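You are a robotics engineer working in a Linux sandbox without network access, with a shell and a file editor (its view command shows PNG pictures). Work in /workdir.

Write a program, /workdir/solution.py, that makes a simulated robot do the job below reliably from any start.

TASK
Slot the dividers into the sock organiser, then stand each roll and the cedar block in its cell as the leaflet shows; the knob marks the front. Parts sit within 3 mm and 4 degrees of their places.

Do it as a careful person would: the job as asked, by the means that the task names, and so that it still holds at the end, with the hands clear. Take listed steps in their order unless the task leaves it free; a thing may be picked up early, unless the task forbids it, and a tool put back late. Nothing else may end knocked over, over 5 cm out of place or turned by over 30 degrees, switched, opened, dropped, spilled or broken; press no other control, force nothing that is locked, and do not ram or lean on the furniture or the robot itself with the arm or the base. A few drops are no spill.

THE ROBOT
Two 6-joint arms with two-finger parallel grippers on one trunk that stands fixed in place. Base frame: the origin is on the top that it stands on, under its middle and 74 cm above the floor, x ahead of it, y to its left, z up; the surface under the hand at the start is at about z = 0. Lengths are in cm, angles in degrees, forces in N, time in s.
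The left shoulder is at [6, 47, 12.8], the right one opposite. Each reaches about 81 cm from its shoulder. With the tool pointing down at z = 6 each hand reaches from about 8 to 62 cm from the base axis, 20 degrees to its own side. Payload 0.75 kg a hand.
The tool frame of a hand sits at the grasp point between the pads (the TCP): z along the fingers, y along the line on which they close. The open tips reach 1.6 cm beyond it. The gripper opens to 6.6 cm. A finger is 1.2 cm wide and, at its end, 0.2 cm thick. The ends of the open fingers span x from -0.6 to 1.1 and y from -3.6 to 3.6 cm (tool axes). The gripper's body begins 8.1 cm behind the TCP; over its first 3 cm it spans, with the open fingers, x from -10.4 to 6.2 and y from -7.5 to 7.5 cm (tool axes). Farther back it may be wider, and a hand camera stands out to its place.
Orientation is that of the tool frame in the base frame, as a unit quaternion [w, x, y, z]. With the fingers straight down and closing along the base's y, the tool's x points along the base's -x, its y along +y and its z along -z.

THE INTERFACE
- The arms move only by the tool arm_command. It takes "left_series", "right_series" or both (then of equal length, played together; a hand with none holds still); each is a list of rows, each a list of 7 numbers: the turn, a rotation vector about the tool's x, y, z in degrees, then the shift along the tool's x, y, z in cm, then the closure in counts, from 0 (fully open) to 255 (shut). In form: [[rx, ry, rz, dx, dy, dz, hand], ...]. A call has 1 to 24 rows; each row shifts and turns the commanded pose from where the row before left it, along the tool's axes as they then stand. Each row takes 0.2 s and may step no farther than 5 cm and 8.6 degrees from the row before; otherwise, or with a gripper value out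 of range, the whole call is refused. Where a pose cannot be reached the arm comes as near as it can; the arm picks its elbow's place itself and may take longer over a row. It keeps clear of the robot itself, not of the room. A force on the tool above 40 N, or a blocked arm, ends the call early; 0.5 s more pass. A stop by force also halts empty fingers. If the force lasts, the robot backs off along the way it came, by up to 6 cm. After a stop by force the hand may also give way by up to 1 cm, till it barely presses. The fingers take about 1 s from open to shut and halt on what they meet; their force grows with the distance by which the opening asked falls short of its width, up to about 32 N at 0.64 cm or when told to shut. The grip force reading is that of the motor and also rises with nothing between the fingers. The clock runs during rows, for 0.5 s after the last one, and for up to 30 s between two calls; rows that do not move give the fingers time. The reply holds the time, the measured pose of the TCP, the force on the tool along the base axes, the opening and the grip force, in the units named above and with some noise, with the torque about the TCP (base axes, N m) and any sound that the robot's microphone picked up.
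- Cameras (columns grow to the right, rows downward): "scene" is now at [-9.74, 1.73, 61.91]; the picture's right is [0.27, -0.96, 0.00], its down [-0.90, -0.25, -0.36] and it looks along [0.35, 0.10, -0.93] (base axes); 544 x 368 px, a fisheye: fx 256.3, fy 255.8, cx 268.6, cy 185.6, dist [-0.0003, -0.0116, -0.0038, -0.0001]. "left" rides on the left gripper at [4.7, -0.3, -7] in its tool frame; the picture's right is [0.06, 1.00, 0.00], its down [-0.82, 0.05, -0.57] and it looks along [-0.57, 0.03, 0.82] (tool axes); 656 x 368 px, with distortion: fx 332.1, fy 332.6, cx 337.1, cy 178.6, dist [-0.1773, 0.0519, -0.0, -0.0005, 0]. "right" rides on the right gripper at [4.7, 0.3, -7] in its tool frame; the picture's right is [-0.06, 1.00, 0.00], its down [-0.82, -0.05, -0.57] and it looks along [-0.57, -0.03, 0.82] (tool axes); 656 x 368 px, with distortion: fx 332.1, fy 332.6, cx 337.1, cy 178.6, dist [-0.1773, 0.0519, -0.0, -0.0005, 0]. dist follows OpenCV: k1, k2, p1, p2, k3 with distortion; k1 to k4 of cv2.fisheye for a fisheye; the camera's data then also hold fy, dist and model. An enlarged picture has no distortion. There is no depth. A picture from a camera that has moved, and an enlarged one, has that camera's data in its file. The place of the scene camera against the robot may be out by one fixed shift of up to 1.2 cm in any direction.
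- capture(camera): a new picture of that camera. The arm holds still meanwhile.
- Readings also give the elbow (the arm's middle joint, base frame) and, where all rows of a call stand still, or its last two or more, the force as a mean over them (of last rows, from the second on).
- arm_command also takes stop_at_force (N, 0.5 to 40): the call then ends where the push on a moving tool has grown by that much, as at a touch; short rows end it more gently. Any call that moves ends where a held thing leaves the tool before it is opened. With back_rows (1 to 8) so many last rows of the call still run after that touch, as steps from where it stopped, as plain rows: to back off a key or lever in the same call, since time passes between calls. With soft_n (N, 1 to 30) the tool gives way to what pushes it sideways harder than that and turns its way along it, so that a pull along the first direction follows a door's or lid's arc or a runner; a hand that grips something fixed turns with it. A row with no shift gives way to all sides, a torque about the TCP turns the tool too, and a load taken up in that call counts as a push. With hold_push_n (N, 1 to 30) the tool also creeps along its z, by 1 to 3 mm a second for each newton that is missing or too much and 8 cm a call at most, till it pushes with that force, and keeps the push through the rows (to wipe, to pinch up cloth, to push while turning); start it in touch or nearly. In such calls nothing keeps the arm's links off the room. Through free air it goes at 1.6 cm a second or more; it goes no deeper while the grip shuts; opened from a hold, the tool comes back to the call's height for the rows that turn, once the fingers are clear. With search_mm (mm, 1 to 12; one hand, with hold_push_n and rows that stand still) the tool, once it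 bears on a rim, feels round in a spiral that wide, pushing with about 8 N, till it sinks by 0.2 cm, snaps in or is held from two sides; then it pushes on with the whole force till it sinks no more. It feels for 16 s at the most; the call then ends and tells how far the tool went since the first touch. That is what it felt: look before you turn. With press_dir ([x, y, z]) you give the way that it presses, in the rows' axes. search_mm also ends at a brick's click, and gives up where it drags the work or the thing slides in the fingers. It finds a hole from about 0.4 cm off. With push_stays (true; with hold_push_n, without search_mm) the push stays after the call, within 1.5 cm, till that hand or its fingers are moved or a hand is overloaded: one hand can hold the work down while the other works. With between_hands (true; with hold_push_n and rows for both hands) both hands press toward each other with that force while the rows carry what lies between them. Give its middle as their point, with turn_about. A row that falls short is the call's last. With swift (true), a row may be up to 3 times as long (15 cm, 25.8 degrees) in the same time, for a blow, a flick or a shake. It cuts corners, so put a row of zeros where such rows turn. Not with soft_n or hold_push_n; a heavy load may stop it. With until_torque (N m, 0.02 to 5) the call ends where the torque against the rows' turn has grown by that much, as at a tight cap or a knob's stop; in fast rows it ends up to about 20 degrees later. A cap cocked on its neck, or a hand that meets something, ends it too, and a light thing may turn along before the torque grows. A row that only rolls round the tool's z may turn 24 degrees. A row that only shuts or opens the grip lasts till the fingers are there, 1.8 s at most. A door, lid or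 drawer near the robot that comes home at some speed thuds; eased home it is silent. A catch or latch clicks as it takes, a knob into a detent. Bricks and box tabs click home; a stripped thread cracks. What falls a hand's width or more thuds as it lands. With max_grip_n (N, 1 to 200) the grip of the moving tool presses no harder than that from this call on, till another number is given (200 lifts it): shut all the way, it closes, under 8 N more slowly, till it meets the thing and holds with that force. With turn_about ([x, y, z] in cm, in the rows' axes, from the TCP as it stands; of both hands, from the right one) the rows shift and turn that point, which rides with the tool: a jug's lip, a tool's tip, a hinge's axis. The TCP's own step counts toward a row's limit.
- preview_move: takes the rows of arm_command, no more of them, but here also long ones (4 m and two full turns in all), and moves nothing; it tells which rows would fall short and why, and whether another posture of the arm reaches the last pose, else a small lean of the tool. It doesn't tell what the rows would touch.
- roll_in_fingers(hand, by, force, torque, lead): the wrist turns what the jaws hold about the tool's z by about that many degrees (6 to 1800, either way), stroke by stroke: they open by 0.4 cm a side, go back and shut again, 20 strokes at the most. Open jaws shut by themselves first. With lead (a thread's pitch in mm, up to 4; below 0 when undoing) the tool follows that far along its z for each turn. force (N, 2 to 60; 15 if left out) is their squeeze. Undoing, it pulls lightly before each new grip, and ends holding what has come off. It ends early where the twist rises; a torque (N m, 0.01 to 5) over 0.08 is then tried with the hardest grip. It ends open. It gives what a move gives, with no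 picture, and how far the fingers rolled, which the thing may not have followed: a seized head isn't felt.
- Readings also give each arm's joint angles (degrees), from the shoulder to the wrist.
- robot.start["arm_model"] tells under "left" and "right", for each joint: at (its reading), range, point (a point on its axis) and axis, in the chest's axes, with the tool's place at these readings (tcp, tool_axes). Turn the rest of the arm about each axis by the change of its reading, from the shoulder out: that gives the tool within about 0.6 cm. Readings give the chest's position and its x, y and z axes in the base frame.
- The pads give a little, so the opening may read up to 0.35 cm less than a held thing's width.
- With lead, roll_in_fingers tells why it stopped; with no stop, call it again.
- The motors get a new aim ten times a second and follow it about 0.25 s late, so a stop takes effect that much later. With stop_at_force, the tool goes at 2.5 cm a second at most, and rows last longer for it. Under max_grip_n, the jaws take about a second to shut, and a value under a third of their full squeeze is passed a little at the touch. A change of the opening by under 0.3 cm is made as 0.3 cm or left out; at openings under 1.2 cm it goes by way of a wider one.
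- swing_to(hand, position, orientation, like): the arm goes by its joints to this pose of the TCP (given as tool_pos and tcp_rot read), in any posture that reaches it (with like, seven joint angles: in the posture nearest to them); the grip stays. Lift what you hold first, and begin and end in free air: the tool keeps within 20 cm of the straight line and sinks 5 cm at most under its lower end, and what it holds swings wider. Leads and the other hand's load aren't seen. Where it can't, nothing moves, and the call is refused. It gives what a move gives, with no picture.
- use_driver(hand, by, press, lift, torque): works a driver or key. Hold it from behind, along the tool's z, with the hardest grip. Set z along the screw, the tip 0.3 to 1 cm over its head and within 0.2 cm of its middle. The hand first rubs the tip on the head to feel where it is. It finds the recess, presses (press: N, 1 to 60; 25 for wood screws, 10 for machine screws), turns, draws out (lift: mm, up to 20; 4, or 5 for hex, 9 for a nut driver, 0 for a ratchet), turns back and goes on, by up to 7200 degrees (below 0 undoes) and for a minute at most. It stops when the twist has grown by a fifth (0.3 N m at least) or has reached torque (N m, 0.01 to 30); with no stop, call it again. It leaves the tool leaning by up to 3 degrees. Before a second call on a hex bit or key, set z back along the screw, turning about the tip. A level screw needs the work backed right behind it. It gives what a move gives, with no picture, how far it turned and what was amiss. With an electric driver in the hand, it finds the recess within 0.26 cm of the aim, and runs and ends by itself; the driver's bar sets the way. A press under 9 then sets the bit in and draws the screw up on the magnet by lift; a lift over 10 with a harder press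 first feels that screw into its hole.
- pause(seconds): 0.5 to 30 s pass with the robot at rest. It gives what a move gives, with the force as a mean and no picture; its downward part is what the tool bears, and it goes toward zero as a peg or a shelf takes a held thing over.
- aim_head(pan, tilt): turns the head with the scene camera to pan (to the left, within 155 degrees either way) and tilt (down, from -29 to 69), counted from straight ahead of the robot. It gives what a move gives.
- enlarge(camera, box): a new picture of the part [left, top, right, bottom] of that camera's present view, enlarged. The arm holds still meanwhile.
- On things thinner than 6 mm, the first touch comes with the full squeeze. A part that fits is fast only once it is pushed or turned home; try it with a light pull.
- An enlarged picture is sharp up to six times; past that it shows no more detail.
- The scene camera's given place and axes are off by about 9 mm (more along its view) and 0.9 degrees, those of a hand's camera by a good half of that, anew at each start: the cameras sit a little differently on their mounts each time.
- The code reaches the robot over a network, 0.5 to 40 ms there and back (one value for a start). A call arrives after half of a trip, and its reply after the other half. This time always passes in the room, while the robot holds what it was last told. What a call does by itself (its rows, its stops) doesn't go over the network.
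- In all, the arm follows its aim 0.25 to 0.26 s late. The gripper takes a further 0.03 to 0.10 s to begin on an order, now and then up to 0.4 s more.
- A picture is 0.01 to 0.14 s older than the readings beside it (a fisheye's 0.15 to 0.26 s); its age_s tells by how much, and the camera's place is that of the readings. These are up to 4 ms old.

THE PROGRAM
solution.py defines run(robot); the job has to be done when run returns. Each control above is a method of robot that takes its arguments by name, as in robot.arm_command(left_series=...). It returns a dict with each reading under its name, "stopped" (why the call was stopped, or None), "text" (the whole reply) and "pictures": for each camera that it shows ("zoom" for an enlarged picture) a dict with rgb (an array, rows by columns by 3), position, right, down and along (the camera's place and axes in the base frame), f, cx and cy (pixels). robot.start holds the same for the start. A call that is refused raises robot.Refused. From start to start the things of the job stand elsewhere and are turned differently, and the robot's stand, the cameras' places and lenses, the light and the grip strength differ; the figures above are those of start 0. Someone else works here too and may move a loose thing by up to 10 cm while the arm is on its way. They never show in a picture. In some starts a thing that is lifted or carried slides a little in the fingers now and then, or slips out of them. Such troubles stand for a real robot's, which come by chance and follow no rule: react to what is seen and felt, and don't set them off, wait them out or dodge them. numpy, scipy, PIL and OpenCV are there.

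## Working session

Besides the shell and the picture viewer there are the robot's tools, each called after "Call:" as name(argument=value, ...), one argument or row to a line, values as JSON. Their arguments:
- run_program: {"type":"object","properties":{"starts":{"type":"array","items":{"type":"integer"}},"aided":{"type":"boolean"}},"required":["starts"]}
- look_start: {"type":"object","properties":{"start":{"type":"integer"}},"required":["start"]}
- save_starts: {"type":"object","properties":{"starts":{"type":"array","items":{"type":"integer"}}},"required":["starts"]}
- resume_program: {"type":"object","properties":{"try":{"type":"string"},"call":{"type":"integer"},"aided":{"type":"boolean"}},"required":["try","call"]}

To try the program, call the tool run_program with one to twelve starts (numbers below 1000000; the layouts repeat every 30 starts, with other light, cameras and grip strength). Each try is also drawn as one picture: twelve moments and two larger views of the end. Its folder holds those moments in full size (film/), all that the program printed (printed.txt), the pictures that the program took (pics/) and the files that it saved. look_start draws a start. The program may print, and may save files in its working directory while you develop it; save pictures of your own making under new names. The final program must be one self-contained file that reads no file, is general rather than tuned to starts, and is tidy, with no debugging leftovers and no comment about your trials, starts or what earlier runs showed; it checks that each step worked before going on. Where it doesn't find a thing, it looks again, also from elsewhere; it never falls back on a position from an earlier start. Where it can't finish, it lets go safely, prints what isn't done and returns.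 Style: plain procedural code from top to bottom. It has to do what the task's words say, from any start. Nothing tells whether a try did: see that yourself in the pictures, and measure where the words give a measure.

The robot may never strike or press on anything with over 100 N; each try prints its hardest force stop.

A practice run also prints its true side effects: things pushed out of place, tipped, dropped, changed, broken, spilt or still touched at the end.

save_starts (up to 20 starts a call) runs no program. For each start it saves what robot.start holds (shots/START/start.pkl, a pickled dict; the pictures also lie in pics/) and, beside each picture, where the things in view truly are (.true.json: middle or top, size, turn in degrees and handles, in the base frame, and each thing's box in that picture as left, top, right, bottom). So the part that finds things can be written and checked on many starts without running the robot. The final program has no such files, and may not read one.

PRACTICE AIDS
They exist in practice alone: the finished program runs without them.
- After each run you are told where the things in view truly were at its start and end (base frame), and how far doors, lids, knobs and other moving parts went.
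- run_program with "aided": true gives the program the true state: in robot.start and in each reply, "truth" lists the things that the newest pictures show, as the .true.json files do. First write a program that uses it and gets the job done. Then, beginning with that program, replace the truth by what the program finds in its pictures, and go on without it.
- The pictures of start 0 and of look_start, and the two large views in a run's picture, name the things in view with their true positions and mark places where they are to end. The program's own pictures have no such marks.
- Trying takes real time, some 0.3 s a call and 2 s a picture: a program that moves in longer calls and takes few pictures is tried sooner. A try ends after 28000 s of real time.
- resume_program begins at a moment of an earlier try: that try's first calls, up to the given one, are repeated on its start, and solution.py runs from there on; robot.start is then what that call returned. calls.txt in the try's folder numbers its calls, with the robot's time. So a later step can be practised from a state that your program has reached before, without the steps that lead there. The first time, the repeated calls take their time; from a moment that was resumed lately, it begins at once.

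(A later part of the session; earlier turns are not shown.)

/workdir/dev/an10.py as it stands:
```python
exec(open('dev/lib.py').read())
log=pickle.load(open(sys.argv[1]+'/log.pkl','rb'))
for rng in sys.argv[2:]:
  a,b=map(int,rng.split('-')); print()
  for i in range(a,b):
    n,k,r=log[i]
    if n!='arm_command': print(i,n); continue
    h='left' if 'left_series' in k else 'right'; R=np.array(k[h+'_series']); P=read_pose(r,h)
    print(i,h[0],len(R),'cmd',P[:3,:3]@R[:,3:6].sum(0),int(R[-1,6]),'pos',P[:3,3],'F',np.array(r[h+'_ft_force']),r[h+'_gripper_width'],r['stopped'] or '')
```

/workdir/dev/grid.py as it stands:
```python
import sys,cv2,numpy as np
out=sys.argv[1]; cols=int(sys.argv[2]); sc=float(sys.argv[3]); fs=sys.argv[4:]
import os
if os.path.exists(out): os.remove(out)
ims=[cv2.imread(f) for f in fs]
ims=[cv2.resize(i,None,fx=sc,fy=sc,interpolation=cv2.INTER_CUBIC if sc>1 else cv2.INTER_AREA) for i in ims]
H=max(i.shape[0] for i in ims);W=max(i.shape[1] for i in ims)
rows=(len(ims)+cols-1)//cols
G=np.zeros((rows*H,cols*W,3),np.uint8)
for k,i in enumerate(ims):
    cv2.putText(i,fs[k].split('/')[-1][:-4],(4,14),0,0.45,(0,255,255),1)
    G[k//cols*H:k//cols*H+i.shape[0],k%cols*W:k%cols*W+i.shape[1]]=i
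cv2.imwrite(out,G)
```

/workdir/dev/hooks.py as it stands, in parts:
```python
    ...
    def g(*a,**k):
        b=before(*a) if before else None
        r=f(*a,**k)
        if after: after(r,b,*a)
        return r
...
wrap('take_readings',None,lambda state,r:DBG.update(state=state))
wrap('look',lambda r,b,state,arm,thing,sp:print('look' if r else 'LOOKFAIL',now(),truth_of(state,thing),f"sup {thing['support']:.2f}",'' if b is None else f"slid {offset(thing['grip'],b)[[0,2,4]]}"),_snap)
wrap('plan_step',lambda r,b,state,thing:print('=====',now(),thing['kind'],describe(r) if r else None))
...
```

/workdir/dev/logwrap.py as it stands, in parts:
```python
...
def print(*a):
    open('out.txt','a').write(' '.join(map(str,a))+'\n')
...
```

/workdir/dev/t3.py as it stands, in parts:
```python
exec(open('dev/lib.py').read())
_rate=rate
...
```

Call:
run_program(
  starts=[5,1,4,6,7,8],
  aided=true,
)

```text
start 5: the program ran to its end; ended at 1117 s after 951 calls; force stops 0; side effects: none; picture: runs/020_start5/film.png
truly, at the start (base frame, cm): sock organiser middle [36.5, 2.0, 4.4], turned -90.0 degrees; long divider middle [43.0, 35.0, 2.9], turned -90.0 degrees; long divider middle [39.0, 35.0, 2.9], turned -90.0 degrees; short divider middle [35.0, 35.0, 2.9], turned -90.0 degrees; short divider middle [31.0, 35.0, 2.9], turned -90.0 degrees; short divider middle [27.0, 35.0, 2.9], turned -90.0 degrees; sock roll middle [35.5, -37.2, 4.0], turned -90.0 degrees; sock roll middle [43.7, -20.8, 4.0], turned -90.0 degrees; sock roll middle [27.3, -29.0, 4.0], turned -90.0 degrees; sock roll middle [43.7, -37.2, 4.0], turned -90.0 degrees; sock roll middle [43.7, -29.0, 4.0], turned -90.0 degrees; sock roll middle [27.3, -37.2, 4.0], turned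 -90.0 degrees; rolled tie middle [35.5, -20.8, 4.2], turned -90.0 degrees; rolled tie middle [27.3, -20.8, 4.2], turned -90.0 degrees; cedar block middle [35.5, -29.0, 3.9], turned -90.0 degrees; sock tray middle [35.5, -29.0, 0.6], turned -90.0 degrees
truly, at the end (base frame, cm): sock organiser middle [36.5, 1.7, 4.4], turned -90.0 degrees; long divider middle [41.0, 1.8, 3.3], turned -90.0 degrees; long divider middle [34.3, 1.9, 3.3], turned -90.0 degrees; short divider middle [37.7, 8.8, 3.3], turned 0.0 degrees; short divider middle [37.7, 1.8, 3.3], turned 0.0 degrees; short divider middle [37.7, -5.2, 3.3], turned 0.0 degrees; sock roll middle [44.4, 5.2, 4.4], turned -94.0 degrees; sock roll middle [44.4, 12.2, 4.4], turned -76.0 degrees; sock roll middle [37.7, 12.2, 4.4], turned -49.0 degrees; sock roll middle [37.8, 5.3, 4.4], turned -75.0 degrees; sock roll middle [31.0, 12.1, 4.4], turned -15.0 degrees; sock roll middle [31.1, 5.4, 4.4], turned 29.0 degrees; rolled tie middle [44.4, -8.8, 4.6], turned -121.0 degrees; rolled tie middle [37.6, -8.8, 4.6], turned -90.0 degrees; cedar block middle [31.0, -1.6, 4.3], turned -90.0 degrees; divider tray middle [35.4, 35.0, 1.0], turned -90.0 degrees
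truly, parts that move: socket bar switch turns from -6 (shut) to 6 (open) degrees: -6 at the start, -6 to -6 on the way, -6 at the end

start 1: the program ran to its end; ended at 1127 s after 1066 calls; force stops 0; side effects: none; picture: runs/020_start1/film.png
truly, at the start (base frame, cm): sock organiser middle [31.2, -1.8, 4.4], turned -91.0 degrees; long divider middle [38.0, 30.0, 2.9], turned -90.0 degrees; long divider middle [34.0, 30.0, 2.9], turned -90.0 degrees; short divider middle [30.0, 30.0, 2.9], turned -90.0 degrees; short divider middle [26.0, 30.0, 2.9], turned -90.0 degrees; short divider middle [22.0, 30.0, 2.9], turned -90.0 degrees; sock roll middle [30.5, -42.2, 4.0], turned -90.0 degrees; sock roll middle [38.7, -25.8, 4.0], turned -90.0 degrees; sock roll middle [22.3, -34.0, 4.0], turned -90.0 degrees; sock roll middle [38.7, -42.2, 4.0], turned -90.0 degrees; sock roll middle [38.7, -34.0, 4.0], turned -90.0 degrees; sock roll middle [22.3, -42.2, 4.0], turned -90.0 degrees; rolled tie middle [30.5, -25.8, 4.2], turned -90.0 degrees; rolled tie middle [22.3, -25.8, 4.2], turned -90.0 degrees; cedar block middle [30.5, -34.0, 3.9], turned -90.0 degrees; sock tray middle [30.5, -34.0, 0.6], turned -90.0 degrees
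truly, at the end (base frame, cm): sock organiser middle [31.3, -1.9, 4.4], turned -91.0 degrees; long divider middle [29.1, -1.9, 3.3], turned -91.0 degrees; long divider middle [35.8, -2.0, 3.3], turned -91.0 degrees; short divider middle [32.5, 5.1, 3.3], turned -1.0 degrees; short divider middle [32.4, -1.9, 3.3], turned -1.0 degrees; short divider middle [32.4, -8.9, 3.3], turned 179.0 degrees; sock roll middle [39.1, 1.5, 4.4], turned -60.0 degrees; sock roll middle [39.3, 8.7, 4.4], turned -76.0 degrees; sock roll middle [32.5, 8.6, 4.4], turned -14.0 degrees; sock roll middle [32.3, 1.8, 4.4], turned -131.0 degrees; sock roll middle [25.8, 8.7, 4.4], turned 28.0 degrees; sock roll middle [26.0, 1.6, 4.4], turned -61.0 degrees; rolled tie middle [39.0, -12.5, 4.6], turned -124.0 degrees; rolled tie middle [32.4, -12.5, 4.6], turned -90.0 degrees; cedar block middle [25.8, -5.3, 4.3], turned -90.0 degrees; sock tray middle [30.5, -34.0, 0.6], turned -90.0 degrees
truly, parts that move: socket bar switch turns from -6 (shut) to 6 (open) degrees: -6 at the start, -6 to -6 on the way, -6 at the end

start 4: the program ran to its end; ended at 1293 s after 1137 calls; force stops 0; side effects: none; picture: runs/020_start4/film.png
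truly, at the start (base frame, cm): sock organiser middle [36.5, 2.0, 4.4], turned -90.0 degrees; long divider middle [43.9, 34.9, 2.9], turned -88.0 degrees; long divider middle [39.9, 34.7, 2.9], turned -88.0 degrees; short divider middle [35.9, 34.5, 2.9], turned -88.0 degrees; short divider middle [31.9, 34.4, 2.9], turned -88.0 degrees; short divider middle [27.9, 34.2, 2.9], turned -88.0 degrees; sock roll middle [35.5, -37.2, 4.0], turned -90.0 degrees; sock roll middle [43.7, -20.8, 4.0], turned -90.0 degrees; sock roll middle [27.3, -29.0, 4.0], turned -90.0 degrees; sock roll middle [43.7, -37.2, 4.0], turned -90.0 degrees; sock roll middle [43.7, -29.0, 4.0], turned -90.0 degrees; sock roll middle [27.3, -37.2, 4.0], turned -90.0 degrees; rolled tie middle [35.5, -20.8, 4.2], turned -90.0 degrees; rolled tie middle [27.3, -20.8, 4.2], turned -90.0 degrees; cedar block middle [35.5, -29.0, 3.9], turned -90.0 degrees; sock tray middle [35.5, -29.0, 0.6], turned -90.0 degrees
truly, at the end (base frame, cm): sock organiser middle [36.4, 2.2, 4.4], turned -90.0 degrees; long divider middle [34.3, 2.3, 3.3], turned -90.0 degrees; long divider middle [40.9, 2.3, 3.3], turned -90.0 degrees; short divider middle [37.6, 9.3, 3.3], turned 0.0 degrees; short divider middle [37.6, 2.3, 3.3], turned 0.0 degrees; short divider middle [37.5, -4.7, 3.3], turned -180.0 degrees; sock roll middle [44.3, 12.6, 4.4], turned -16.0 degrees; sock roll middle [44.4, 5.6, 4.4], turned -79.0 degrees; sock roll middle [37.4, 5.7, 4.4], turned -123.0 degrees; sock roll middle [18.5, -4.2, 3.6], turned -33.0 degrees; sock roll middle [30.9, 12.7, 4.4], turned 14.0 degrees; sock roll middle [31.0, 5.6, 4.4], turned 29.0 degrees; rolled tie middle [44.3, -8.4, 4.6], turned -121.0 degrees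; rolled tie middle [37.6, -8.3, 4.6], turned -89.0 degrees; cedar block middle [30.9, -1.4, 4.3], turned -91.0 degrees; sock tray middle [35.5, -29.0, 0.6], turned -90.0 degrees
truly, parts that move: socket bar switch turns from -6 (shut) to 6 (open) degrees: -6 at the start, -6 to -6 on the way, -6 at the end

start 6: the program ran to its end; ended at 1109 s after 993 calls; force stops 0; side effects: none; picture: runs/020_start6/film.png
truly, at the start (base frame, cm): sock organiser middle [31.5, 2.0, 4.4], turned -90.0 degrees; long divider middle [38.0, 35.0, 2.9], turned -90.0 degrees; long divider middle [34.0, 35.0, 2.9], turned -90.0 degrees; short divider middle [30.0, 35.0, 2.9], turned -90.0 degrees; short divider middle [26.0, 35.0, 2.9], turned -90.0 degrees; short divider middle [22.0, 35.0, 2.9], turned -90.0 degrees; sock roll middle [30.5, -37.2, 4.0], turned -90.0 degrees; sock roll middle [38.7, -20.8, 4.0], turned -90.0 degrees; sock roll middle [22.3, -29.0, 4.0], turned -90.0 degrees; sock roll middle [38.7, -37.2, 4.0], turned -90.0 degrees; sock roll middle [38.7, -29.0, 4.0], turned -90.0 degrees; sock roll middle [22.3, -37.2, 4.0], turned -90.0 degrees; rolled tie middle [30.5, -20.8, 4.2], turned -90.0 degrees; rolled tie middle [22.3, -20.8, 4.2], turned -90.0 degrees; cedar block middle [30.5, -29.0, 3.9], turned -90.0 degrees; organiser leaflet middle [55.8, -12.5, 13.3], turned -89.0 degrees
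truly, at the end (base frame, cm): sock organiser middle [31.5, 2.0, 4.4], turned -90.0 degrees; long divider middle [29.3, 2.1, 3.3], turned -90.0 degrees; long divider middle [36.0, 2.0, 3.3], turned -90.0 degrees; short divider middle [32.6, 9.0, 3.3], turned -1.0 degrees; short divider middle [32.6, -5.0, 3.3], turned 179.0 degrees; short divider middle [32.6, 2.0, 3.3], turned 179.0 degrees; sock roll middle [39.5, 5.7, 4.4], turned -89.0 degrees; sock roll middle [39.4, 12.6, 4.4], turned -75.0 degrees; sock roll middle [32.6, 12.6, 4.4], turned -11.0 degrees; sock roll middle [32.7, 5.6, 4.4], turned -73.0 degrees; sock roll middle [25.9, 12.5, 4.4], turned 15.0 degrees; sock roll middle [26.1, 5.5, 4.4], turned 31.0 degrees; rolled tie middle [39.4, -8.7, 4.6], turned -120.0 degrees; rolled tie middle [32.7, -8.5, 4.6], turned -89.0 degrees; cedar block middle [25.9, -1.4, 4.3], turned -88.0 degrees; divider tray middle [29.8, 35.0, 1.0], turned -90.0 degrees
truly, parts that move: socket bar switch turns from -6 (shut) to 6 (open) degrees: -6 at the start, -6 to -6 on the way, -6 at the end

start 7: the program ran to its end; ended at 917 s after 820 calls; force stops 0; side effects: none; picture: runs/020_start7/film.png
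truly, at the start (base frame, cm): sock organiser middle [36.5, 2.0, 4.4], turned -90.0 degrees; long divider middle [43.0, 35.0, 2.9], turned -90.0 degrees; long divider middle [39.0, 35.0, 2.9], turned -90.0 degrees; short divider middle [35.0, 35.0, 2.9], turned -90.0 degrees; short divider middle [31.0, 35.0, 2.9], turned -90.0 degrees; short divider middle [27.0, 35.0, 2.9], turned -90.0 degrees; sock roll middle [35.5, -37.2, 4.0], turned -90.0 degrees; sock roll middle [43.7, -20.8, 4.0], turned -90.0 degrees; sock roll middle [27.3, -29.0, 4.0], turned -90.0 degrees; sock roll middle [43.7, -37.2, 4.0], turned -90.0 degrees; sock roll middle [43.7, -29.0, 4.0], turned -90.0 degrees; sock roll middle [27.3, -37.2, 4.0], turned -90.0 degrees; rolled tie middle [35.5, -20.8, 4.2], turned -90.0 degrees; rolled tie middle [27.3, -20.8, 4.2], turned -90.0 degrees; cedar block middle [35.5, -29.0, 3.9], turned -90.0 degrees; sock tray middle [35.5, -29.0, 0.6], turned -90.0 degrees
truly, at the end (base frame, cm): sock organiser middle [36.5, 1.9, 4.4], turned -90.0 degrees; long divider middle [41.1, 1.8, 3.3], turned -90.0 degrees; long divider middle [34.4, 1.8, 3.3], turned -90.0 degrees; short divider middle [37.8, 8.8, 3.3], turned 0.0 degrees; short divider middle [37.7, 1.8, 3.3], turned 0.0 degrees; short divider middle [37.7, -5.2, 3.3], turned 0.0 degrees; sock roll middle [44.5, 12.4, 4.4], turned -29.0 degrees; sock roll middle [44.5, 5.1, 4.4], turned -105.0 degrees; sock roll middle [37.7, 12.4, 4.4], turned -43.0 degrees; sock roll middle [37.8, 5.4, 4.4], turned -59.0 degrees; sock roll middle [31.0, 12.4, 4.4], turned 2.0 degrees; sock roll middle [31.1, 5.5, 4.4], turned 27.0 degrees; rolled tie middle [44.5, -8.5, 4.6], turned -119.0 degrees; rolled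 tie middle [37.9, -8.6, 4.6], turned -85.0 degrees; cedar block middle [31.1, -1.6, 4.3], turned -89.0 degrees; divider tray middle [34.9, 35.0, 1.0], turned -90.0 degrees
truly, parts that move: socket bar switch turns from -6 (shut) to 6 (open) degrees: -6 at the start, -6 to -6 on the way, -6 at the end

start 8: the program ran to its end; ended at 1154 s after 1019 calls; force stops 0; side effects: none; picture: runs/020_start8/film.png
truly, at the start (base frame, cm): sock organiser middle [36.5, 2.0, 4.4], turned -90.0 degrees; long divider middle [43.8, 34.3, 2.9], turned -88.0 degrees; long divider middle [39.8, 34.1, 2.9], turned -88.0 degrees; short divider middle [35.8, 34.0, 2.9], turned -88.0 degrees; short divider middle [31.8, 33.9, 2.9], turned -88.0 degrees; short divider middle [27.8, 33.8, 2.9], turned -88.0 degrees; sock roll middle [35.5, -37.2, 4.0], turned -90.0 degrees; sock roll middle [43.7, -20.8, 4.0], turned -90.0 degrees; sock roll middle [27.3, -29.0, 4.0], turned -90.0 degrees; sock roll middle [43.7, -37.2, 4.0], turned -90.0 degrees; sock roll middle [43.7, -29.0, 4.0], turned -90.0 degrees; sock roll middle [27.3, -37.2, 4.0], turned -90.0 degrees; rolled tie middle [35.5, -20.8, 4.2], turned -90.0 degrees; rolled tie middle [27.3, -20.8, 4.2], turned -90.0 degrees; cedar block middle [35.5, -29.0, 3.9], turned -90.0 degrees; socket bar switch middle [53.9, 29.8, 8.1], turned to -6.0 degrees (shut -6.0, open 6.0)
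truly, at the end (base frame, cm): sock organiser middle [36.3, 1.8, 4.4], turned -91.0 degrees; long divider middle [40.8, 1.7, 3.3], turned -91.0 degrees; long divider middle [34.2, 1.8, 3.3], turned -91.0 degrees; short divider middle [37.6, 8.8, 3.3], turned -1.0 degrees; short divider middle [37.5, 1.8, 3.3], turned -1.0 degrees; short divider middle [37.4, -5.2, 3.3], turned 179.0 degrees; sock roll middle [44.3, 5.1, 4.4], turned -80.0 degrees; sock roll middle [44.3, 12.2, 4.4], turned -64.0 degrees; sock roll middle [37.7, 12.2, 4.4], turned -38.0 degrees; sock roll middle [37.7, 5.5, 4.4], turned -47.0 degrees; sock roll middle [31.0, 12.3, 4.4], turned 13.0 degrees; sock roll middle [30.9, 5.2, 4.4], turned -136.0 degrees; rolled tie middle [44.0, -8.8, 4.6], turned -122.0 degrees; rolled tie middle [37.3, -8.7, 4.6], turned -90.0 degrees; cedar block middle [30.8, -1.5, 4.3], turned -91.0 degrees; divider tray middle [35.5, 34.0, 1.0], turned -88.0 degrees
truly, parts that move: socket bar switch turns from -6 (shut) to 6 (open) degrees: -6 at the start, -6 to -6 on the way, -6 at the end
```

```bash
cd /workdir && cat > dev/sum2.py <<'EOF'
exec(open('dev/lib.py').read())
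import re
for d in sorted(glob.glob('runs/'+sys.argv[1]+'_start*')):
    L=open(d+'/out.txt').read().split('\n'); print('##',d,[l for l in L if l.startswith(('Done','Not','cpu'))])
    last=None
    for l in L:
        if l.startswith('====='): last=l; k=0
        if l.startswith(('STOP','SOUND','LOOKFAIL','STRAIGHT','PUT_B','HAND_V')) and len(sys.argv)>2: print('     ',l[:130])
        if l.startswith('RESULT'):
            n=int(l.split()[1])-int(last.split()[1]); kind=last.split()[2]
            if ' None ' not in l[:20] or n>(65 if kind in('long','short') else 45) or 'False' in l and np.hypot(*np.subtract(*[[float(x) for x in g.split()] for g in re.findall(r'\[([-\d\. ]+)\]',last)]))<3: print('  ',last[6:],'->',n,'calls',l.split(None,2)[2][:110])
        if l.startswith('SURVEY') and "[]" not in l: print('  ',l)
EOF
python3 dev/sum2.py 020 v
```

```text
## runs/020_start1 ['Not done: a long piece, because no hand can reach it.', 'Not done: a black piece, because it did not come to rest in its place.', 'cpu 133 wall 765']
   197 short l c3.3 al-0.8 ti0 yaw-89>-0 [25. 29.]>[32. -2.] -> 77 calls None True short est [-0.01  0.1   3.14] lean 0.3 err [-0.11  0.28 -0.16] tilt 0
   421 black l c1.9 al0.0 ti0 yaw-30>-45 [32.  1.]>[32.  1.] -> 37 calls None False black est [0.15 3.25 4.36] lean 0.0 err [-0.1  -0.08 -0.04] tilt 0
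   458 black l c1.8 al0.0 ti5 yaw-45>-45 [32.  1.]>[32.  1.] -> 30 calls None False black est [-0.22  3.59  4.35] lean 0.1 err [-0.15 -0.03 -0.05] tilt 0
   488 black l c1.9 al0.0 ti0 yaw-30>-45 [32.  1.]>[32.  1.] -> 30 calls None False black est [-0.22  3.72  4.35] lean 0.1 err [-0.05  0.   -0.05] tilt 0
   518 black l c1.9 al0.0 ti0 yaw-30>-45 [32.  1.]>[32.  1.] -> 32 calls None False black est [-0.23  3.72  4.35] lean 0.1 err [-0.07  0.   -0.05] tilt 0
   550 black l c1.9 al0.0 ti0 yaw-30>-45 [32.  1.]>[32.  1.] -> 36 calls None False black est [-0.38  3.68  4.35] lean 0.1 err [-0.12 -0.04 -0.05] tilt 0
   586 black l c1.9 al0.0 ti0 yaw-30>-45 [32.  1.]>[32.  1.] -> 36 calls None False black est [-0.19  3.72  4.35] lean 0.2 err [-0.03  0.1  -0.05] tilt 0
   622 black l c1.9 al0.0 ti0 yaw-30>-45 [32.  1.]>[32.  1.] -> 33 calls None False black est [-0.27  3.73  4.35] lean 0.0 err [-0.1   0.01 -0.05] tilt 0
   959 long None -> 0 calls no hand can reach it False long est [-3.36  0.41  3.28] lean 0.1 err [ 0.04  0.45 -0.02] tilt 0
   965 long None -> 0 calls no hand can reach it False long est [-3.38  0.4   3.28] lean 0.1 err [ 0.02  0.44 -0.02] tilt 0
   971 long None -> 0 calls no hand can reach it False long est [-3.36  0.41  3.28] lean 0.1 err [ 0.04  0.45 -0.02] tilt 0
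   977 long None -> 0 calls no hand can reach it False long est [-3.38  0.4   3.28] lean 0.1 err [ 0.02  0.44 -0.02] tilt 0
   983 long None -> 0 calls no hand can reach it False long est [-3.36  0.41  3.28] lean 0.1 err [ 0.04  0.45 -0.02] tilt 0
   989 long None -> 0 calls no hand can reach it False long est [-3.38  0.4   3.28] lean 0.1 err [ 0.02  0.44 -0.02] tilt 0
   995 long None -> 0 calls no hand can reach it False long est [-3.36  0.41  3.28] lean 0.1 err [ 0.04  0.45 -0.02] tilt 0
   1001 long None -> 0 calls no hand can reach it False long est [-3.38  0.4   3.28] lean 0.1 err [ 0.02  0.44 -0.02] tilt 0
   1013 long None -> 0 calls no hand can reach it False long est [-3.38  0.4   3.28] lean 0.1 err [ 0.02  0.44 -0.02] tilt 0
   1019 long None -> 0 calls no hand can reach it False long est [-3.36  0.41  3.28] lean 0.1 err [ 0.04  0.44 -0.02] tilt 0
   1025 long None -> 0 calls no hand can reach it False long est [-3.38  0.4   3.28] lean 0.1 err [ 0.02  0.44 -0.02] tilt 0
   1031 long None -> 0 calls no hand can reach it False long est [-3.36  0.41  3.28] lean 0.1 err [ 0.04  0.44 -0.02] tilt 0
   1037 long None -> 0 calls no hand can reach it False long est [-3.38  0.4   3.28] lean 0.1 err [ 0.02  0.44 -0.02] tilt 0
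   1043 long None -> 0 calls no hand can reach it False long est [-3.36  0.4   3.28] lean 0.1 err [ 0.04  0.44 -0.02] tilt 0
   1049 long None -> 0 calls no hand can reach it False long est [-3.38  0.4   3.28] lean 0.1 err [ 0.02  0.44 -0.02] tilt 0
   1055 long None -> 0 calls no hand can reach it False long est [-3.36  0.41  3.28] lean 0.1 err [ 0.04  0.45 -0.02] tilt 0
## runs/020_start4 ['Not done: a long piece, because it is not in its place.', 'Not done: a long piece, because no hand can reach it.', 'Not done: a short piece, because it is not in its place.', 'Not done: a short piece, because it is not in its place.', 'Not done: a black piece, because the fingers missed it.', 'Not done: a black piece, because it was not found.', 'cpu 170 wall 858']
   SURVEY 10 True lost ['purple']
      STOP 388 stopped in row 4 (left hand): the held thing left the tool; the commanded pose is now the measured one
      PUT_BACK 389
   375 white l c2.9 al0.0 ti10 yaw-61>-61 [44.  5.]>[44.  5.] -> 16 calls it slipped out of the fingers None no pose
   SURVEY 398 True lost ['purple']
      STOP 473 stopped in row 1 (left hand): the held thing left the tool; the commanded pose is now the measured one
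   464 black l c1.1 al0.0 ti0 yaw-76>-46 [18. -4.]>[37. 12.] -> 12 calls the fingers missed it False black est [-19.07  -6.2    3.59] lean 0.1 err [-0.07 -0.1  -0.01] tilt 0
   SURVEY 484 True lost ['purple']
      LOOKFAIL 488 black est [-19.24  -6.12   4.  ] lean 0.0 err [-0.24 -0.02  0.4 ] tilt 0 sup 0.34 
   484 black l c1.1 al0.0 ti0 yaw-75>-46 [18. -4.]>[37. 12.] -> 4 calls it was not where it had been None no pose
   SURVEY 496 True lost ['black', 'purple']
      HAND_VIEW 496
      HAND_VIEW 499
      HAND_VIEW 504
      LOOKFAIL 511 black est [ -7.08 -10.93   4.38] lean 0.0 err [-6.98 -4.03  1.08] tilt 0 sup 0.15 
   507 black r c8.8 al0.0 ti0 yaw15>59 [30. -9.]>[18. -4.] -> 4 calls it was not where it had been None no pose
   SURVEY 518 True lost ['purple']
      LOOKFAIL 522 black est [ 4.97 -2.56  4.38] lean 0.0 err [ 1.67 -2.56  1.08] tilt 0 sup 0.13 
   518 black l c3.4 al0.0 ti15 yaw-60>-46 [42. -1.]>[37. 12.] -> 4 calls it was not where it had been None no pose
   SURVEY 530 True lost ['purple']
      LOOKFAIL 534 black est [-3.84 10.82  4.38] lean 0.0 err [-3.84  3.72  1.08] tilt 0 sup 0.14 
   530 black l c1.1 al0.0 ti0 yaw-60>-46 [34. 13.]>[37. 12.] -> 4 calls it was not where it had been None no pose
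   SURVEY 541 True lost ['purple']
      LOOKFAIL 545 black est [ 2.56 -4.18  4.38] lean 0.0 err [2.66 2.72 1.08] tilt 0 sup 0.09 
   541 black l c3.1 al0.0 ti15 yaw-60>-46 [40. -2.]>[37. 12.] -> 4 calls it was not where it had been None no pose
   SURVEY 553 True lost ['black', 'purple']
      HAND_VIEW 553
      HAND_VIEW 556
      HAND_VIEW 561
   564 black l c1.1 al0.0 ti0 yaw-75>-46 [18. -4.]>[37. 12.] -> 11 calls the fingers missed it False black est [-18.97  -5.98   4.  ] lean 0.0 err [0.13 0.42 0.4 ] tilt 0
   622 black l c1.6 al0.0 ti0 yaw-46>-46 [38.  6.]>[37.  5.] -> 31 calls None False black est [-0.25  3.55  4.35] lean 0.1 err [-0.05  0.05 -0.05] tilt 0
      LOOKFAIL 657 black est [-0.25  3.55  4.35] lean 0.1 err [-0.05  0.05 -0.05] tilt 0 sup 0.29 
   653 black l c1.7 al0.0 ti0 yaw-61>-46 [37.  6.]>[37.  5.] -> 4 calls it was not where it had been None no pose
   SURVEY 664 True lost ['black', 'purple']
      HAND_VIEW 664
      HAND_VIEW 667
      HAND_VIEW 672
      LOOKFAIL 679 black est [-19.26  -6.25   4.  ] lean 0.0 err [-0.16  0.15  0.4 ] tilt 0 sup 0.31 
   675 black l c2.0 al0.0 ti0 yaw-60>-1 [18. -4.]>[37.  5.] -> 4 calls it was not where it had been None no pose
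   SURVEY 687 True lost ['black', 'purple']
      HAND_VIEW 687
      HAND_VIEW 690
      HAND_VIEW 695
   878 purple r c0.9 al0.0 ti0 yaw59>59 [37. -9.]>[37. -9.] -> 30 calls None False purple est [  0.   -10.8    4.58] lean 0.1 err [ 0.   -0.1  -0.02] tilt 0
   SURVEY 975 True lost ['black', 'black']
   1028 long None -> 0 calls no hand can reach it False long est [-3.34  0.4   3.19] lean 0.1 err [-0.04  0.3  -0.11] tilt 0
   SURVEY 1036 True lost ['black']
   1036 long None -> 0 calls no hand can reach it False long est [-3.3   0.4   3.19] lean 0.1 err [ 0.    0.3  -0.11] tilt 0
   SURVEY 1042 True lost ['black']
   1042 long None -> 0 calls no hand can reach it False long est [-3.29  0.38  3.19] lean 0.1 err [ 0.01  0.28 -0.11] tilt 0
   SURVEY 1048 True lost ['black']
   1048 long None -> 0 calls no hand can reach it False long est [-3.3   0.38  3.19] lean 0.1 err [ 0.    0.28 -0.11] tilt 0
   SURVEY 1054 True lost ['black']
   1054 long None -> 0 calls no hand can reach it False long est [-3.3   0.38  3.19] lean 0.1 err [ 0.    0.28 -0.11] tilt 0
   SURVEY 1060 True lost ['black']
   1060 long None -> 0 calls no hand can reach it False long est [-3.3   0.38  3.19] lean 0.1 err [ 0.    0.28 -0.11] tilt 0
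   SURVEY 1066 True lost ['black']
   1066 long None -> 0 calls no hand can reach it False long est [-3.29  0.39  3.19] lean 0.1 err [ 0.01  0.29 -0.11] tilt 0
   SURVEY 1072 True lost ['black']
   1072 long None -> 0 calls no hand can reach it False long est [-3.29  0.39  3.19] lean 0.1 err [ 0.01  0.29 -0.11] tilt 0
   SURVEY 1078 True lost ['black']
   SURVEY 1084 True lost ['black']
   1084 long None -> 0 calls no hand can reach it False long est [-3.3   0.39  3.19] lean 0.1 err [ 0.    0.29 -0.11] tilt 0
   SURVEY 1090 True lost ['black']
   1090 long None -> 0 calls no hand can reach it False long est [-3.3   0.4   3.19] lean 0.1 err [ 0.    0.3  -0.11] tilt 0
   SURVEY 1096 True lost ['black']
   1096 long None -> 0 calls no hand can reach it False long est [-3.3   0.38  3.19] lean 0.1 err [ 0.    0.28 -0.11] tilt 0
   SURVEY 1102 True lost ['black']
   1102 long None -> 0 calls no hand can reach it False long est [-3.3   0.39  3.19] lean 0.1 err [ 0.    0.29 -0.11] tilt 0
   SURVEY 1108 True lost ['black']
   1108 long None -> 0 calls no hand can reach it False long est [-3.3   0.38  3.19] lean 0.1 err [ 0.    0.28 -0.11] tilt 0
   SURVEY 1114 True lost ['black']
   1114 long None -> 0 calls no hand can reach it False long est [-3.3   0.39  3.19] lean 0.1 err [ 0.    0.29 -0.11] tilt 0
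   SURVEY 1120 True lost ['black']
   1120 long None -> 0 calls no hand can reach it False long est [-3.3   0.38  3.19] lean 0.1 err [ 0.    0.28 -0.11] tilt 0
   SURVEY 1126 True lost ['black']
   1126 long None -> 0 calls no hand can reach it False long est [-3.3   0.4   3.19] lean 0.1 err [ 0.    0.3  -0.11] tilt 0
   SURVEY 1132 True lost ['black']
   SURVEY 1138 True lost ['black']
## runs/020_start5 ['Done: all dividers and rolls are in their places.', 'cpu 85 wall 645']
   SURVEY 11 True lost ['purple']
      STRAIGHTEN 84
   26 long l c3.4 al-3.5 ti0 yaw-90>-90 [42. 37.]>[41.  4.] -> 92 calls None True long est [3.33 0.01 3.19] lean 0.2 err [ 0.03  0.01 -0.11] tilt 0
   565 black l c1.9 al0.0 ti0 yaw-30>-45 [37.  7.]>[37.  7.] -> 33 calls None False black est [-0.23  3.64  4.36] lean 0.1 err [-0.03 -0.06 -0.04] tilt 0
      HAND_VIEW 846
      HAND_VIEW 849
      HAND_VIEW 853
## runs/020_start6 ['Not done: a long piece, because no hand can reach it.', 'cpu 112 wall 699']
   SURVEY 10 True lost ['purple']
   492 black l c1.6 al0.0 ti0 yaw-45>-45 [33. 12.]>[33. 12.] -> 30 calls None False black est [-0.33 10.86  4.34] lean 0.0 err [ 0.07 -0.04 -0.06] tilt 0
   522 black l c1.7 al0.0 ti0 yaw-45>-45 [32. 13.]>[33. 12.] -> 31 calls None False black est [-0.23 10.66  4.35] lean 0.1 err [ 0.07 -0.04 -0.05] tilt 0
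   553 black l c1.7 al0.0 ti0 yaw-45>-45 [32. 13.]>[33. 12.] -> 29 calls None False black est [-0.16 10.68  4.34] lean 0.1 err [ 0.04 -0.02 -0.06] tilt 0
   582 black l c1.7 al0.0 ti0 yaw-45>-45 [32. 13.]>[33. 12.] -> 29 calls None False black est [-0.29 10.73  4.35] lean 0.1 err [ 0.01 -0.07 -0.05] tilt 0
      HAND_VIEW 759
      HAND_VIEW 762
      HAND_VIEW 766
   938 long None -> 0 calls no hand can reach it False long est [-3.42  0.39  3.29] lean 0.1 err [-0.02  0.29 -0.01] tilt 0
   946 long None -> 0 calls no hand can reach it False long est [-3.39  0.4   3.29] lean 0.1 err [ 0.01  0.3  -0.01] tilt 0
   952 long None -> 0 calls no hand can reach it False long est [-3.39  0.4   3.29] lean 0.1 err [ 0.01  0.3  -0.01] tilt 0
   958 long None -> 0 calls no hand can reach it False long est [-3.39  0.39  3.29] lean 0.1 err [ 0.01  0.29 -0.01] tilt 0
   964 long None -> 0 calls no hand can reach it False long est [-3.39  0.39  3.29] lean 0.1 err [ 0.01  0.29 -0.01] tilt 0
   970 long None -> 0 calls no hand can reach it False long est [-3.39  0.4   3.29] lean 0.1 err [ 0.01  0.3  -0.01] tilt 0
   976 long None -> 0 calls no hand can reach it False long est [-3.39  0.4   3.29] lean 0.1 err [ 0.01  0.3  -0.01] tilt 0
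   982 long None -> 0 calls no hand can reach it False long est [-3.39  0.4   3.29] lean 0.1 err [ 0.01  0.3  -0.01] tilt 0
## runs/020_start7 ['Not done: a long piece, because no hand can reach it.', 'Not done: a short piece, because it is not in its place.', 'Not done: a white piece, because it is not in its place.', 'cpu 107 wall 615']
   713 long None -> 0 calls no hand can reach it False long est [-3.32  0.39  3.26] lean 0.2 err [-0.02  0.49 -0.04] tilt 0
   719 long None -> 0 calls no hand can reach it False long est [-3.32  0.37  3.26] lean 0.2 err [-0.02  0.47 -0.04] tilt 0
   725 long None -> 0 calls no hand can reach it False long est [-3.32  0.37  3.26] lean 0.2 err [-0.02  0.47 -0.04] tilt 0
   731 long None -> 0 calls no hand can reach it False long est [-3.32  0.37  3.26] lean 0.2 err [-0.02  0.47 -0.04] tilt 0
   737 long None -> 0 calls no hand can reach it False long est [-3.31  0.37  3.26] lean 0.2 err [-0.01  0.47 -0.04] tilt 0
   743 long None -> 0 calls no hand can reach it False long est [-3.32  0.37  3.26] lean 0.2 err [-0.02  0.47 -0.04] tilt 0
   749 long None -> 0 calls no hand can reach it False long est [-3.32  0.36  3.26] lean 0.2 err [-0.02  0.46 -0.04] tilt 0
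   755 long None -> 0 calls no hand can reach it False long est [-3.31  0.37  3.26] lean 0.2 err [-0.01  0.47 -0.04] tilt 0
   767 long None -> 0 calls no hand can reach it False long est [-3.32  0.37  3.26] lean 0.2 err [-0.02  0.47 -0.04] tilt 0
   773 long None -> 0 calls no hand can reach it False long est [-3.32  0.37  3.26] lean 0.2 err [-0.02  0.47 -0.04] tilt 0
   779 long None -> 0 calls no hand can reach it False long est [-3.31  0.37  3.26] lean 0.2 err [-0.01  0.47 -0.04] tilt 0
   785 long None -> 0 calls no hand can reach it False long est [-3.32  0.37  3.26] lean 0.2 err [-0.02  0.47 -0.04] tilt 0
   791 long None -> 0 calls no hand can reach it False long est [-3.31  0.37  3.26] lean 0.2 err [-0.01  0.47 -0.04] tilt 0
   797 long None -> 0 calls no hand can reach it False long est [-3.32  0.38  3.26] lean 0.2 err [-0.02  0.48 -0.04] tilt 0
   803 long None -> 0 calls no hand can reach it False long est [-3.32  0.37  3.26] lean 0.2 err [-0.02  0.47 -0.04] tilt 0
   809 long None -> 0 calls no hand can reach it False long est [-3.32  0.37  3.26] lean 0.2 err [-0.02  0.47 -0.04] tilt 0
## runs/020_start8 ['Not done: a long piece, because no hand can reach it.', 'Not done: a short piece, because it is not in its place.', 'cpu 112 wall 747']
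   SURVEY 10 True lost ['purple']
      LOOKFAIL 323 white est [ 6.68  3.52 10.5 ] lean 0.9 err [-0.02 -0.28  0.5 ] tilt 2 sup 0.31 slid [0. 0. 0.]
      HAND_VIEW 613
      HAND_VIEW 616
      HAND_VIEW 619
      STRAIGHTEN 784
      LOOKFAIL 792 long est [ 3.3  -0.74 10.14] lean 0.2 err [-0.01 -0.52 -0.76] tilt 10 sup 0.22 slid [0. 0. 0.]
   720 long r c3.7 al-3.5 ti10 yaw89>89 [39.  1.]>[39.  1.] -> 96 calls None True long est [ 3.33 -0.07  3.21] lean 0.2 err [-0.07 -0.15 -0.09] tilt 0
   816 black l c1.6 al0.0 ti0 yaw-47>-47 [36. 12.]>[36. 12.] -> 31 calls None False black est [-0.25 10.7   4.37] lean 0.1 err [-0.07 -0.02 -0.03] tilt 0
   964 long None -> 0 calls no hand can reach it False long est [-3.34  0.41  3.28] lean 0.2 err [-0.04  0.44 -0.02] tilt 0
   972 long None -> 0 calls no hand can reach it False long est [-3.34  0.41  3.28] lean 0.2 err [-0.04  0.45 -0.02] tilt 0
   978 long None -> 0 calls no hand can reach it False long est [-3.33  0.41  3.28] lean 0.2 err [-0.03  0.45 -0.02] tilt 0
   984 long None -> 0 calls no hand can reach it False long est [-3.33  0.42  3.28] lean 0.2 err [-0.04  0.45 -0.02] tilt 0
   990 long None -> 0 calls no hand can reach it False long est [-3.33  0.42  3.28] lean 0.2 err [-0.03  0.46 -0.02] tilt 0
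   996 long None -> 0 calls no hand can reach it False long est [-3.33  0.42  3.28] lean 0.2 err [-0.03  0.45 -0.02] tilt 0
   1002 long None -> 0 calls no hand can reach it False long est [-3.33  0.42  3.28] lean 0.2 err [-0.03  0.46 -0.02] tilt 0
   1008 long None -> 0 calls no hand can reach it False long est [-3.33  0.42  3.28] lean 0.2 err [-0.03  0.46 -0.02] tilt 0
```

```bash
cd /workdir && awk '/===== 492/,/===== 553/' runs/020_start6/out.txt | cut -c1-210; echo; awk '/===== 375/,/RESULT/' runs/020_start4/out.txt | cut -c1-210;  awk '/===== 464/,/RESULT/' runs/020_start4/out.txt | cut -c1-210; python3 dev/an10.py runs/020_start4 384-389 470-475 570-574| cut -c1-150
```

```text
===== 492 black l c1.6 al0.0 ti0 yaw-45>-45 [33. 12.]>[33. 12.]
  fit@496 bla:184/0.49 org:740/0.71 lon:201/0.62 lon:217/0.66 sho:135/0.38 sho:129/0.48 whi:136/0.30 whi:79/0.76 bla:147/0.30 | lef[ 0.02 -0.01  0.05 -0.02  0.04  0.05] bla[-0.01 -0.05 -0.    0.   -0.   -0.  ] 
look 496 black est [ 0.35 10.04  4.37] lean 0.1 err [ 0.05 -0.06 -0.03] tilt 0 sup 0.49 
  lowered 501 [-0.04 -0.06  0.02  0.03  0.02 -0.01] [ 1.5 -2.4  4.8]
  fit@506 bla:202/0.53 org:766/0.54 lon:160/0.56 lon:227/0.68 sho:150/0.63 sho:134/0.76 whi:132/0.47 whi:18/0.54 bla:112/0.39 | lef[ 0.01  0.05  0.12 -0.12  0.   -0.02] bla[ 0.11 -0.06  0.08 -1.42 -1.44 -0.01] 
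look 506 black est [ 0.08 10.36 11.23] lean 1.8 err [ 0.18 -0.24  0.03] tilt 1 sup 0.53 slid [-0.15  0.04 -1.94]
  lowered 512 [-0.1  -0.   -0.07 -0.05  0.05 -0.26] [ 1.2 -1.2  4.8]
  fit@514 bla:185/0.47 org:594/0.70 lon:145/0.59 lon:210/0.64 sho:109/0.31 sho:107/0.47 whi:91/0.27 whi:33/0.74 bla:120/0.31 | lef[ 0.01 -0.01  0.03  0.05  0.04  0.03] bla[ 0.06 -0.09 -0.03 -0.59 -0.79  0.03] o
look 514 black est [-0.02 10.57  5.47] lean 1.0 err [ 0.18 -0.13 -0.03] tilt 2 sup 0.47 slid [-0.1   0.06 -1.04]
  lowered 518 [-0.01  0.1  -0.09  0.18  0.27  0.09] [-8.7 10.3  0.7]
  fit@522 bla:197/0.54 org:704/0.70 lon:221/0.62 lon:216/0.66 sho:131/0.39 sho:154/0.54 whi:147/0.31 whi:75/0.77 bla:142/0.32 | lef[ 0.01 -0.    0.02  0.13  0.11  0.05] bla[-0.01  0.   -0.04  0.05  0.   -0.  ] 
look 522 black est [-0.33 10.86  4.34] lean 0.0 err [ 0.07 -0.04 -0.06] tilt 0 sup 0.54 
RESULT 522 None False black est [-0.33 10.86  4.34] lean 0.0 err [ 0.07 -0.04 -0.06] tilt 0
===== 522 black l c1.7 al0.0 ti0 yaw-45>-45 [32. 13.]>[33. 12.]
  fit@526 bla:186/0.51 org:691/0.72 lon:217/0.61 lon:214/0.62 sho:127/0.35 sho:140/0.57 whi:122/0.29 whi:82/0.76 bla:147/0.32 | lef[-0.01  0.01  0.04  0.02  0.07 -0.02] bla[-0.03 -0.02 -0.    0.    0.   -0.01] 
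look 526 black est [-0.33 10.87  4.34] lean 0.0 err [ 0.07 -0.03 -0.06] tilt 0 sup 0.51 
  lowered 533 [-0.04  0.02 -0.32  0.1   0.12 -0.07] [-0.6  1.4  1.2]
  fit@538 bla:199/0.52 org:749/0.71 lon:159/0.56 lon:227/0.67 sho:150/0.36 sho:131/0.31 whi:122/0.27 whi:18/0.38 bla:113/0.25 | lef[-0.01  0.01  0.03  0.01  0.13  0.03] bla[ 0.04 -0.04  0.02 -0.88 -1.07  0.03] 
look 538 black est [ 0.16 10.33 11.36] lean 1.4 err [ 0.16 -0.07 -0.04] tilt 1 sup 0.52 slid [-0.07  0.01 -1.49]
  lowered 544 [-0.1   0.02 -0.09  0.   -0.01 -0.07] [ 0.7 -1.   4.9]
  fit@546 bla:184/0.49 org:597/0.69 lon:140/0.59 lon:210/0.65 sho:106/0.29 sho:101/0.47 whi:87/0.27 whi:33/0.71 bla:113/0.29 | lef[0.02 0.01 0.06 0.04 0.05 0.04] bla[ 0.05 -0.04  0.03 -0.26 -0.48  0.03] org[ 0.
look 546 black est [-0.03 10.52  5.52] lean 0.6 err [ 0.17 -0.08 -0.08] tilt 2 sup 0.49 slid [-0.06  0.03 -0.59]
  lowered 549 [ 0.01  0.02 -0.09  0.21  0.14 -0.07] [-3.3  4.2  2.1]
  fit@553 bla:189/0.52 org:695/0.70 lon:215/0.62 lon:215/0.66 sho:129/0.36 sho:151/0.55 whi:140/0.32 whi:72/0.78 bla:143/0.32 | lef[ 0.   -0.    0.02  0.1   0.06 -0.  ] bla[ 0.02 -0.03 -0.03  0.1  -0.    0.01] 
look 553 black est [-0.23 10.66  4.35] lean 0.1 err [ 0.07 -0.04 -0.05] tilt 0 sup 0.52 
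RESULT 553 None False black est [-0.23 10.66  4.35] lean 0.1 err [ 0.07 -0.04 -0.05] tilt 0
===== 553 black l c1.7 al0.0 ti0 yaw-45>-45 [32. 13.]>[33. 12.]

===== 375 white l c2.9 al0.0 ti10 yaw-61>-61 [44.  5.]>[44.  5.]
  fit@381 whi:160/0.75 org:755/0.73 lon:155/0.77 lon:221/0.51 sho:141/0.52 sho:148/0.68 sho:117/0.64 whi:59/0.57 | lef[ 0.03 -0.11 -0.07 -0.02 -0.06  0.12] whi[ 0.02 -0.06  0.    0.   -0.    0.06] org[ 0.    0.
look 381 white est [6.56 3.58 4.35] lean 0.1 err [-0.04  0.08 -0.05] tilt 0 sup 0.75 
  lowered 387 [ 0.08  0.03  0.11 -0.43 -0.24  0.19] [ 1.9 -2.5  6.1]
STOP 388 stopped in row 4 (left hand): the held thing left the tool; the commanded pose is now the measured one
PUT_BACK 389
RESULT 391 it slipped out of the fingers None no pose
===== 464 black l c1.1 al0.0 ti0 yaw-76>-46 [18. -4.]>[37. 12.]
  fit@469 bla:172/0.43 org:105/0.81 | lef[ 0.01 -0.06  0.11 -0.04  0.02 -0.02] bla[ 0.01 -0.15  0.    0.    0.   -0.03] org[-0.01 -0.    0.    0.    0.   -0.07]
look 469 black est [-19.07  -6.2    3.59] lean 0.1 err [ 0.03 -0.2  -0.01] tilt 0 sup 0.43 
  lowered 473 [-0.01  0.07 -0.   -0.11  0.01  0.07] [-0.1 -2.9  5.7]
STOP 473 stopped in row 1 (left hand): the held thing left the tool; the commanded pose is now the measured one
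RESULT 476 the fingers missed it False black est [-19.07  -6.2    3.59] lean 0.1 err [-0.07 -0.1  -0.01] tilt 0

384 l 2 cmd [-0.06 -0.06 -0.9 ] 0 pos [44.16  6.27 10.41] F [ 5.9 -4.8  4.1] 6.59 
385 l 2 cmd [-0.1  -0.07 -0.9 ] 0 pos [44.14  6.2   9.87] F [ 2.5 -2.9  6.2] 6.59 
386 l 2 cmd [-0.08 -0.02 -0.9 ] 0 pos [44.13  6.19  9.08] F [ 1.9 -2.5  6.1] 6.59 
387 l 1 cmd [ 0. -0.  0.] 255 pos [44.14  6.25  9.16] F [-11.   10.8   1.7] 4.76 
388 l 7 cmd [ 0.37 -0.1   5.67] 255 pos [44.09  6.05 10.7 ] F [-4.7  3.6 -1.7] 0.0 stopped in row 4 (left hand): the held thing left the tool; the com

470 l 2 cmd [ 0.06 -0.01 -0.9 ] 0 pos [18.28 -3.84  9.89] F [ 0.1 -3.7  4.7] 6.59 
471 l 2 cmd [ 0.02 -0.03 -0.9 ] 0 pos [18.3  -3.96  8.98] F [ 0.3 -3.2  5.3] 6.59 
472 l 2 cmd [ 0.01  0.05 -0.9 ] 0 pos [18.29 -3.83  8.07] F [-0.1 -2.9  5.7] 6.59 
473 l 1 cmd [ 0.  0. -0.] 255 pos [19.05 -3.74  8.65] F [-0.3  4.6  0.6] 0.0 stopped in row 1 (left hand): the held thing left the tool; the commanded
474 l 1 cmd [0. 0. 0.] 0 pos [18.44 -3.99  8.64] F [-0.2  0.7 -0.7] 6.59 

570 l 2 cmd [ 0.06  0.04 -0.9 ] 0 pos [18.39 -3.73  9.19] F [ 0.4 -3.3  5. ] 6.59 
571 l 2 cmd [ 0.02  0.04 -0.76] 0 pos [18.41 -3.69  8.48] F [ 0.3 -3.9  4.6] 6.59 
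572 l 1 cmd [ 0. -0.  0.] 255 pos [19.2  -3.5   8.59] F [1.9 0.2 7.6] 0.0 
573 l 1 cmd [ 0. -0. -0.] 0 pos [18.43 -3.69  8.48] F [ 0.2 -2.9  5.2] 6.59 
```

```bash
cd /workdir && grep -h -E 'fit@[0-9]+ (lef|rig):' runs/020_start*/out.txt | cut -c1-100; cd runs/020_start4; ls fit001*_0.jpg fit002[0-5]_0.jpg; python3 ../../dev/grid.py /workdir/view/a.png 2 1.0 fit0381_0.jpg fit0469_0.jpg fit0488_0.jpg ../020_start6/fit0506_0.jpg
```

```text
  fit@14 rig:48/0.94 | cam[ 0.31 -0.3   0.17 -0.08 -0.1  -0.03]
  fit@21 lef:48/0.96 | cam[-0.08  0.34  0.6   0.04 -0.05  0.08]
  fit@13 rig:46/0.94 | cam[-0.63 -0.5  -0.2   0.04  0.18 -0.12]
  fit@20 lef:48/0.45 | cam[ 0.14  0.06  0.    0.03 -0.04  0.  ]
  fit@14 rig:48/0.91 | cam[-0.13 -0.24  0.02 -0.   -0.02 -0.13]
  fit@21 lef:48/0.45 | cam[-0.05 -0.32 -0.14 -0.01  0.   -0.01]
  fit@13 rig:45/0.89 | cam[ 0.22 -0.09 -0.82 -0.15 -0.12  0.12]
  fit@20 lef:48/0.97 | cam[-0.19  0.03  0.17  0.01 -0.02 -0.02]
  fit@13 rig:48/0.86 | cam[ 0.05  0.32 -0.11 -0.19 -0.11  0.28]
  fit@20 lef:48/0.75 | cam[-0.23 -0.31 -0.07 -0.1   0.07  0.04]
  fit@13 rig:47/0.93 | cam[-0.23  0.37 -0.26  0.08  0.08 -0.13]
  fit@20 lef:48/0.89 | cam[-0.18  0.13  0.35  0.08 -0.03  0.02]
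fit0013_0.jpg
fit0016_0.jpg
fit0020_0.jpg
fit0023_0.jpg
```

View /workdir/view/a.png

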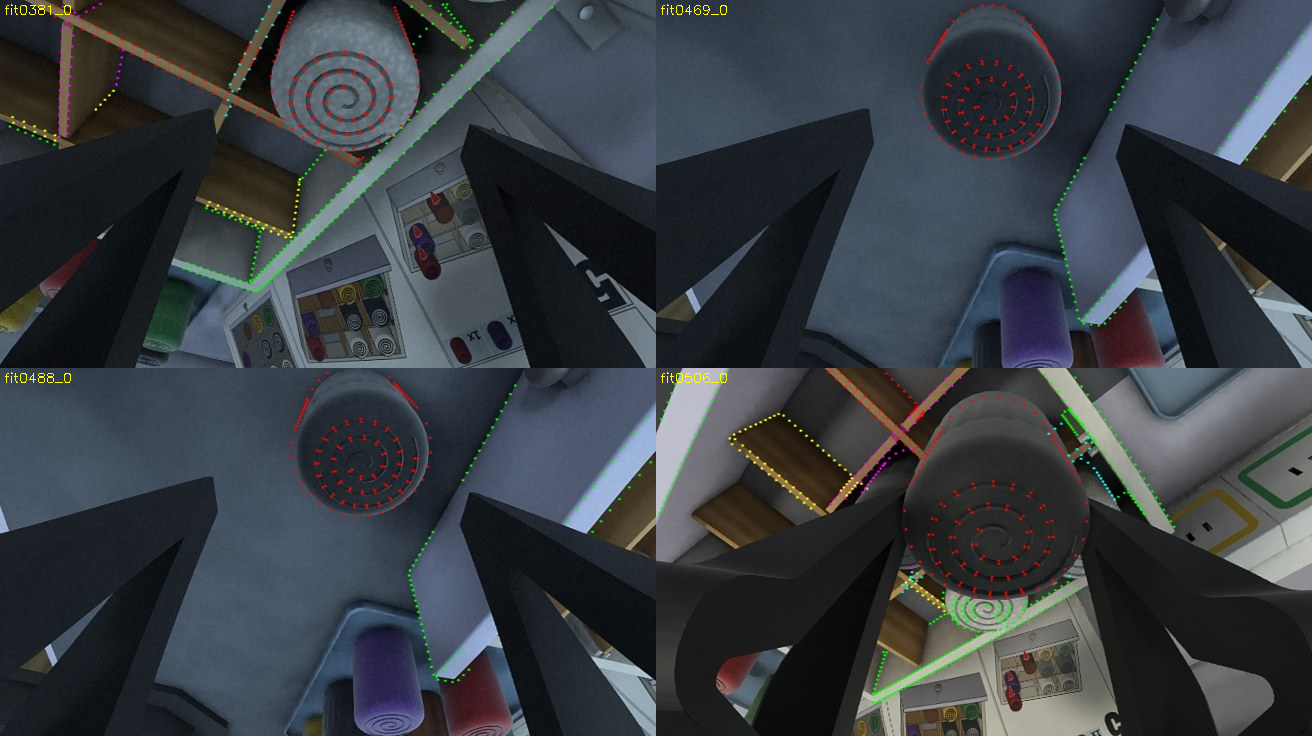

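```bash
cd /workdir/runs && python3 ../dev/grid.py /workdir/view/a.png 2 1.0 020_start4/fit0020_0.jpg 020_start5/fit0021_0.jpg 020_start7/fit0020_0.jpg 020_start7/fit0013_0.jpg
```

```text
(no output)
```

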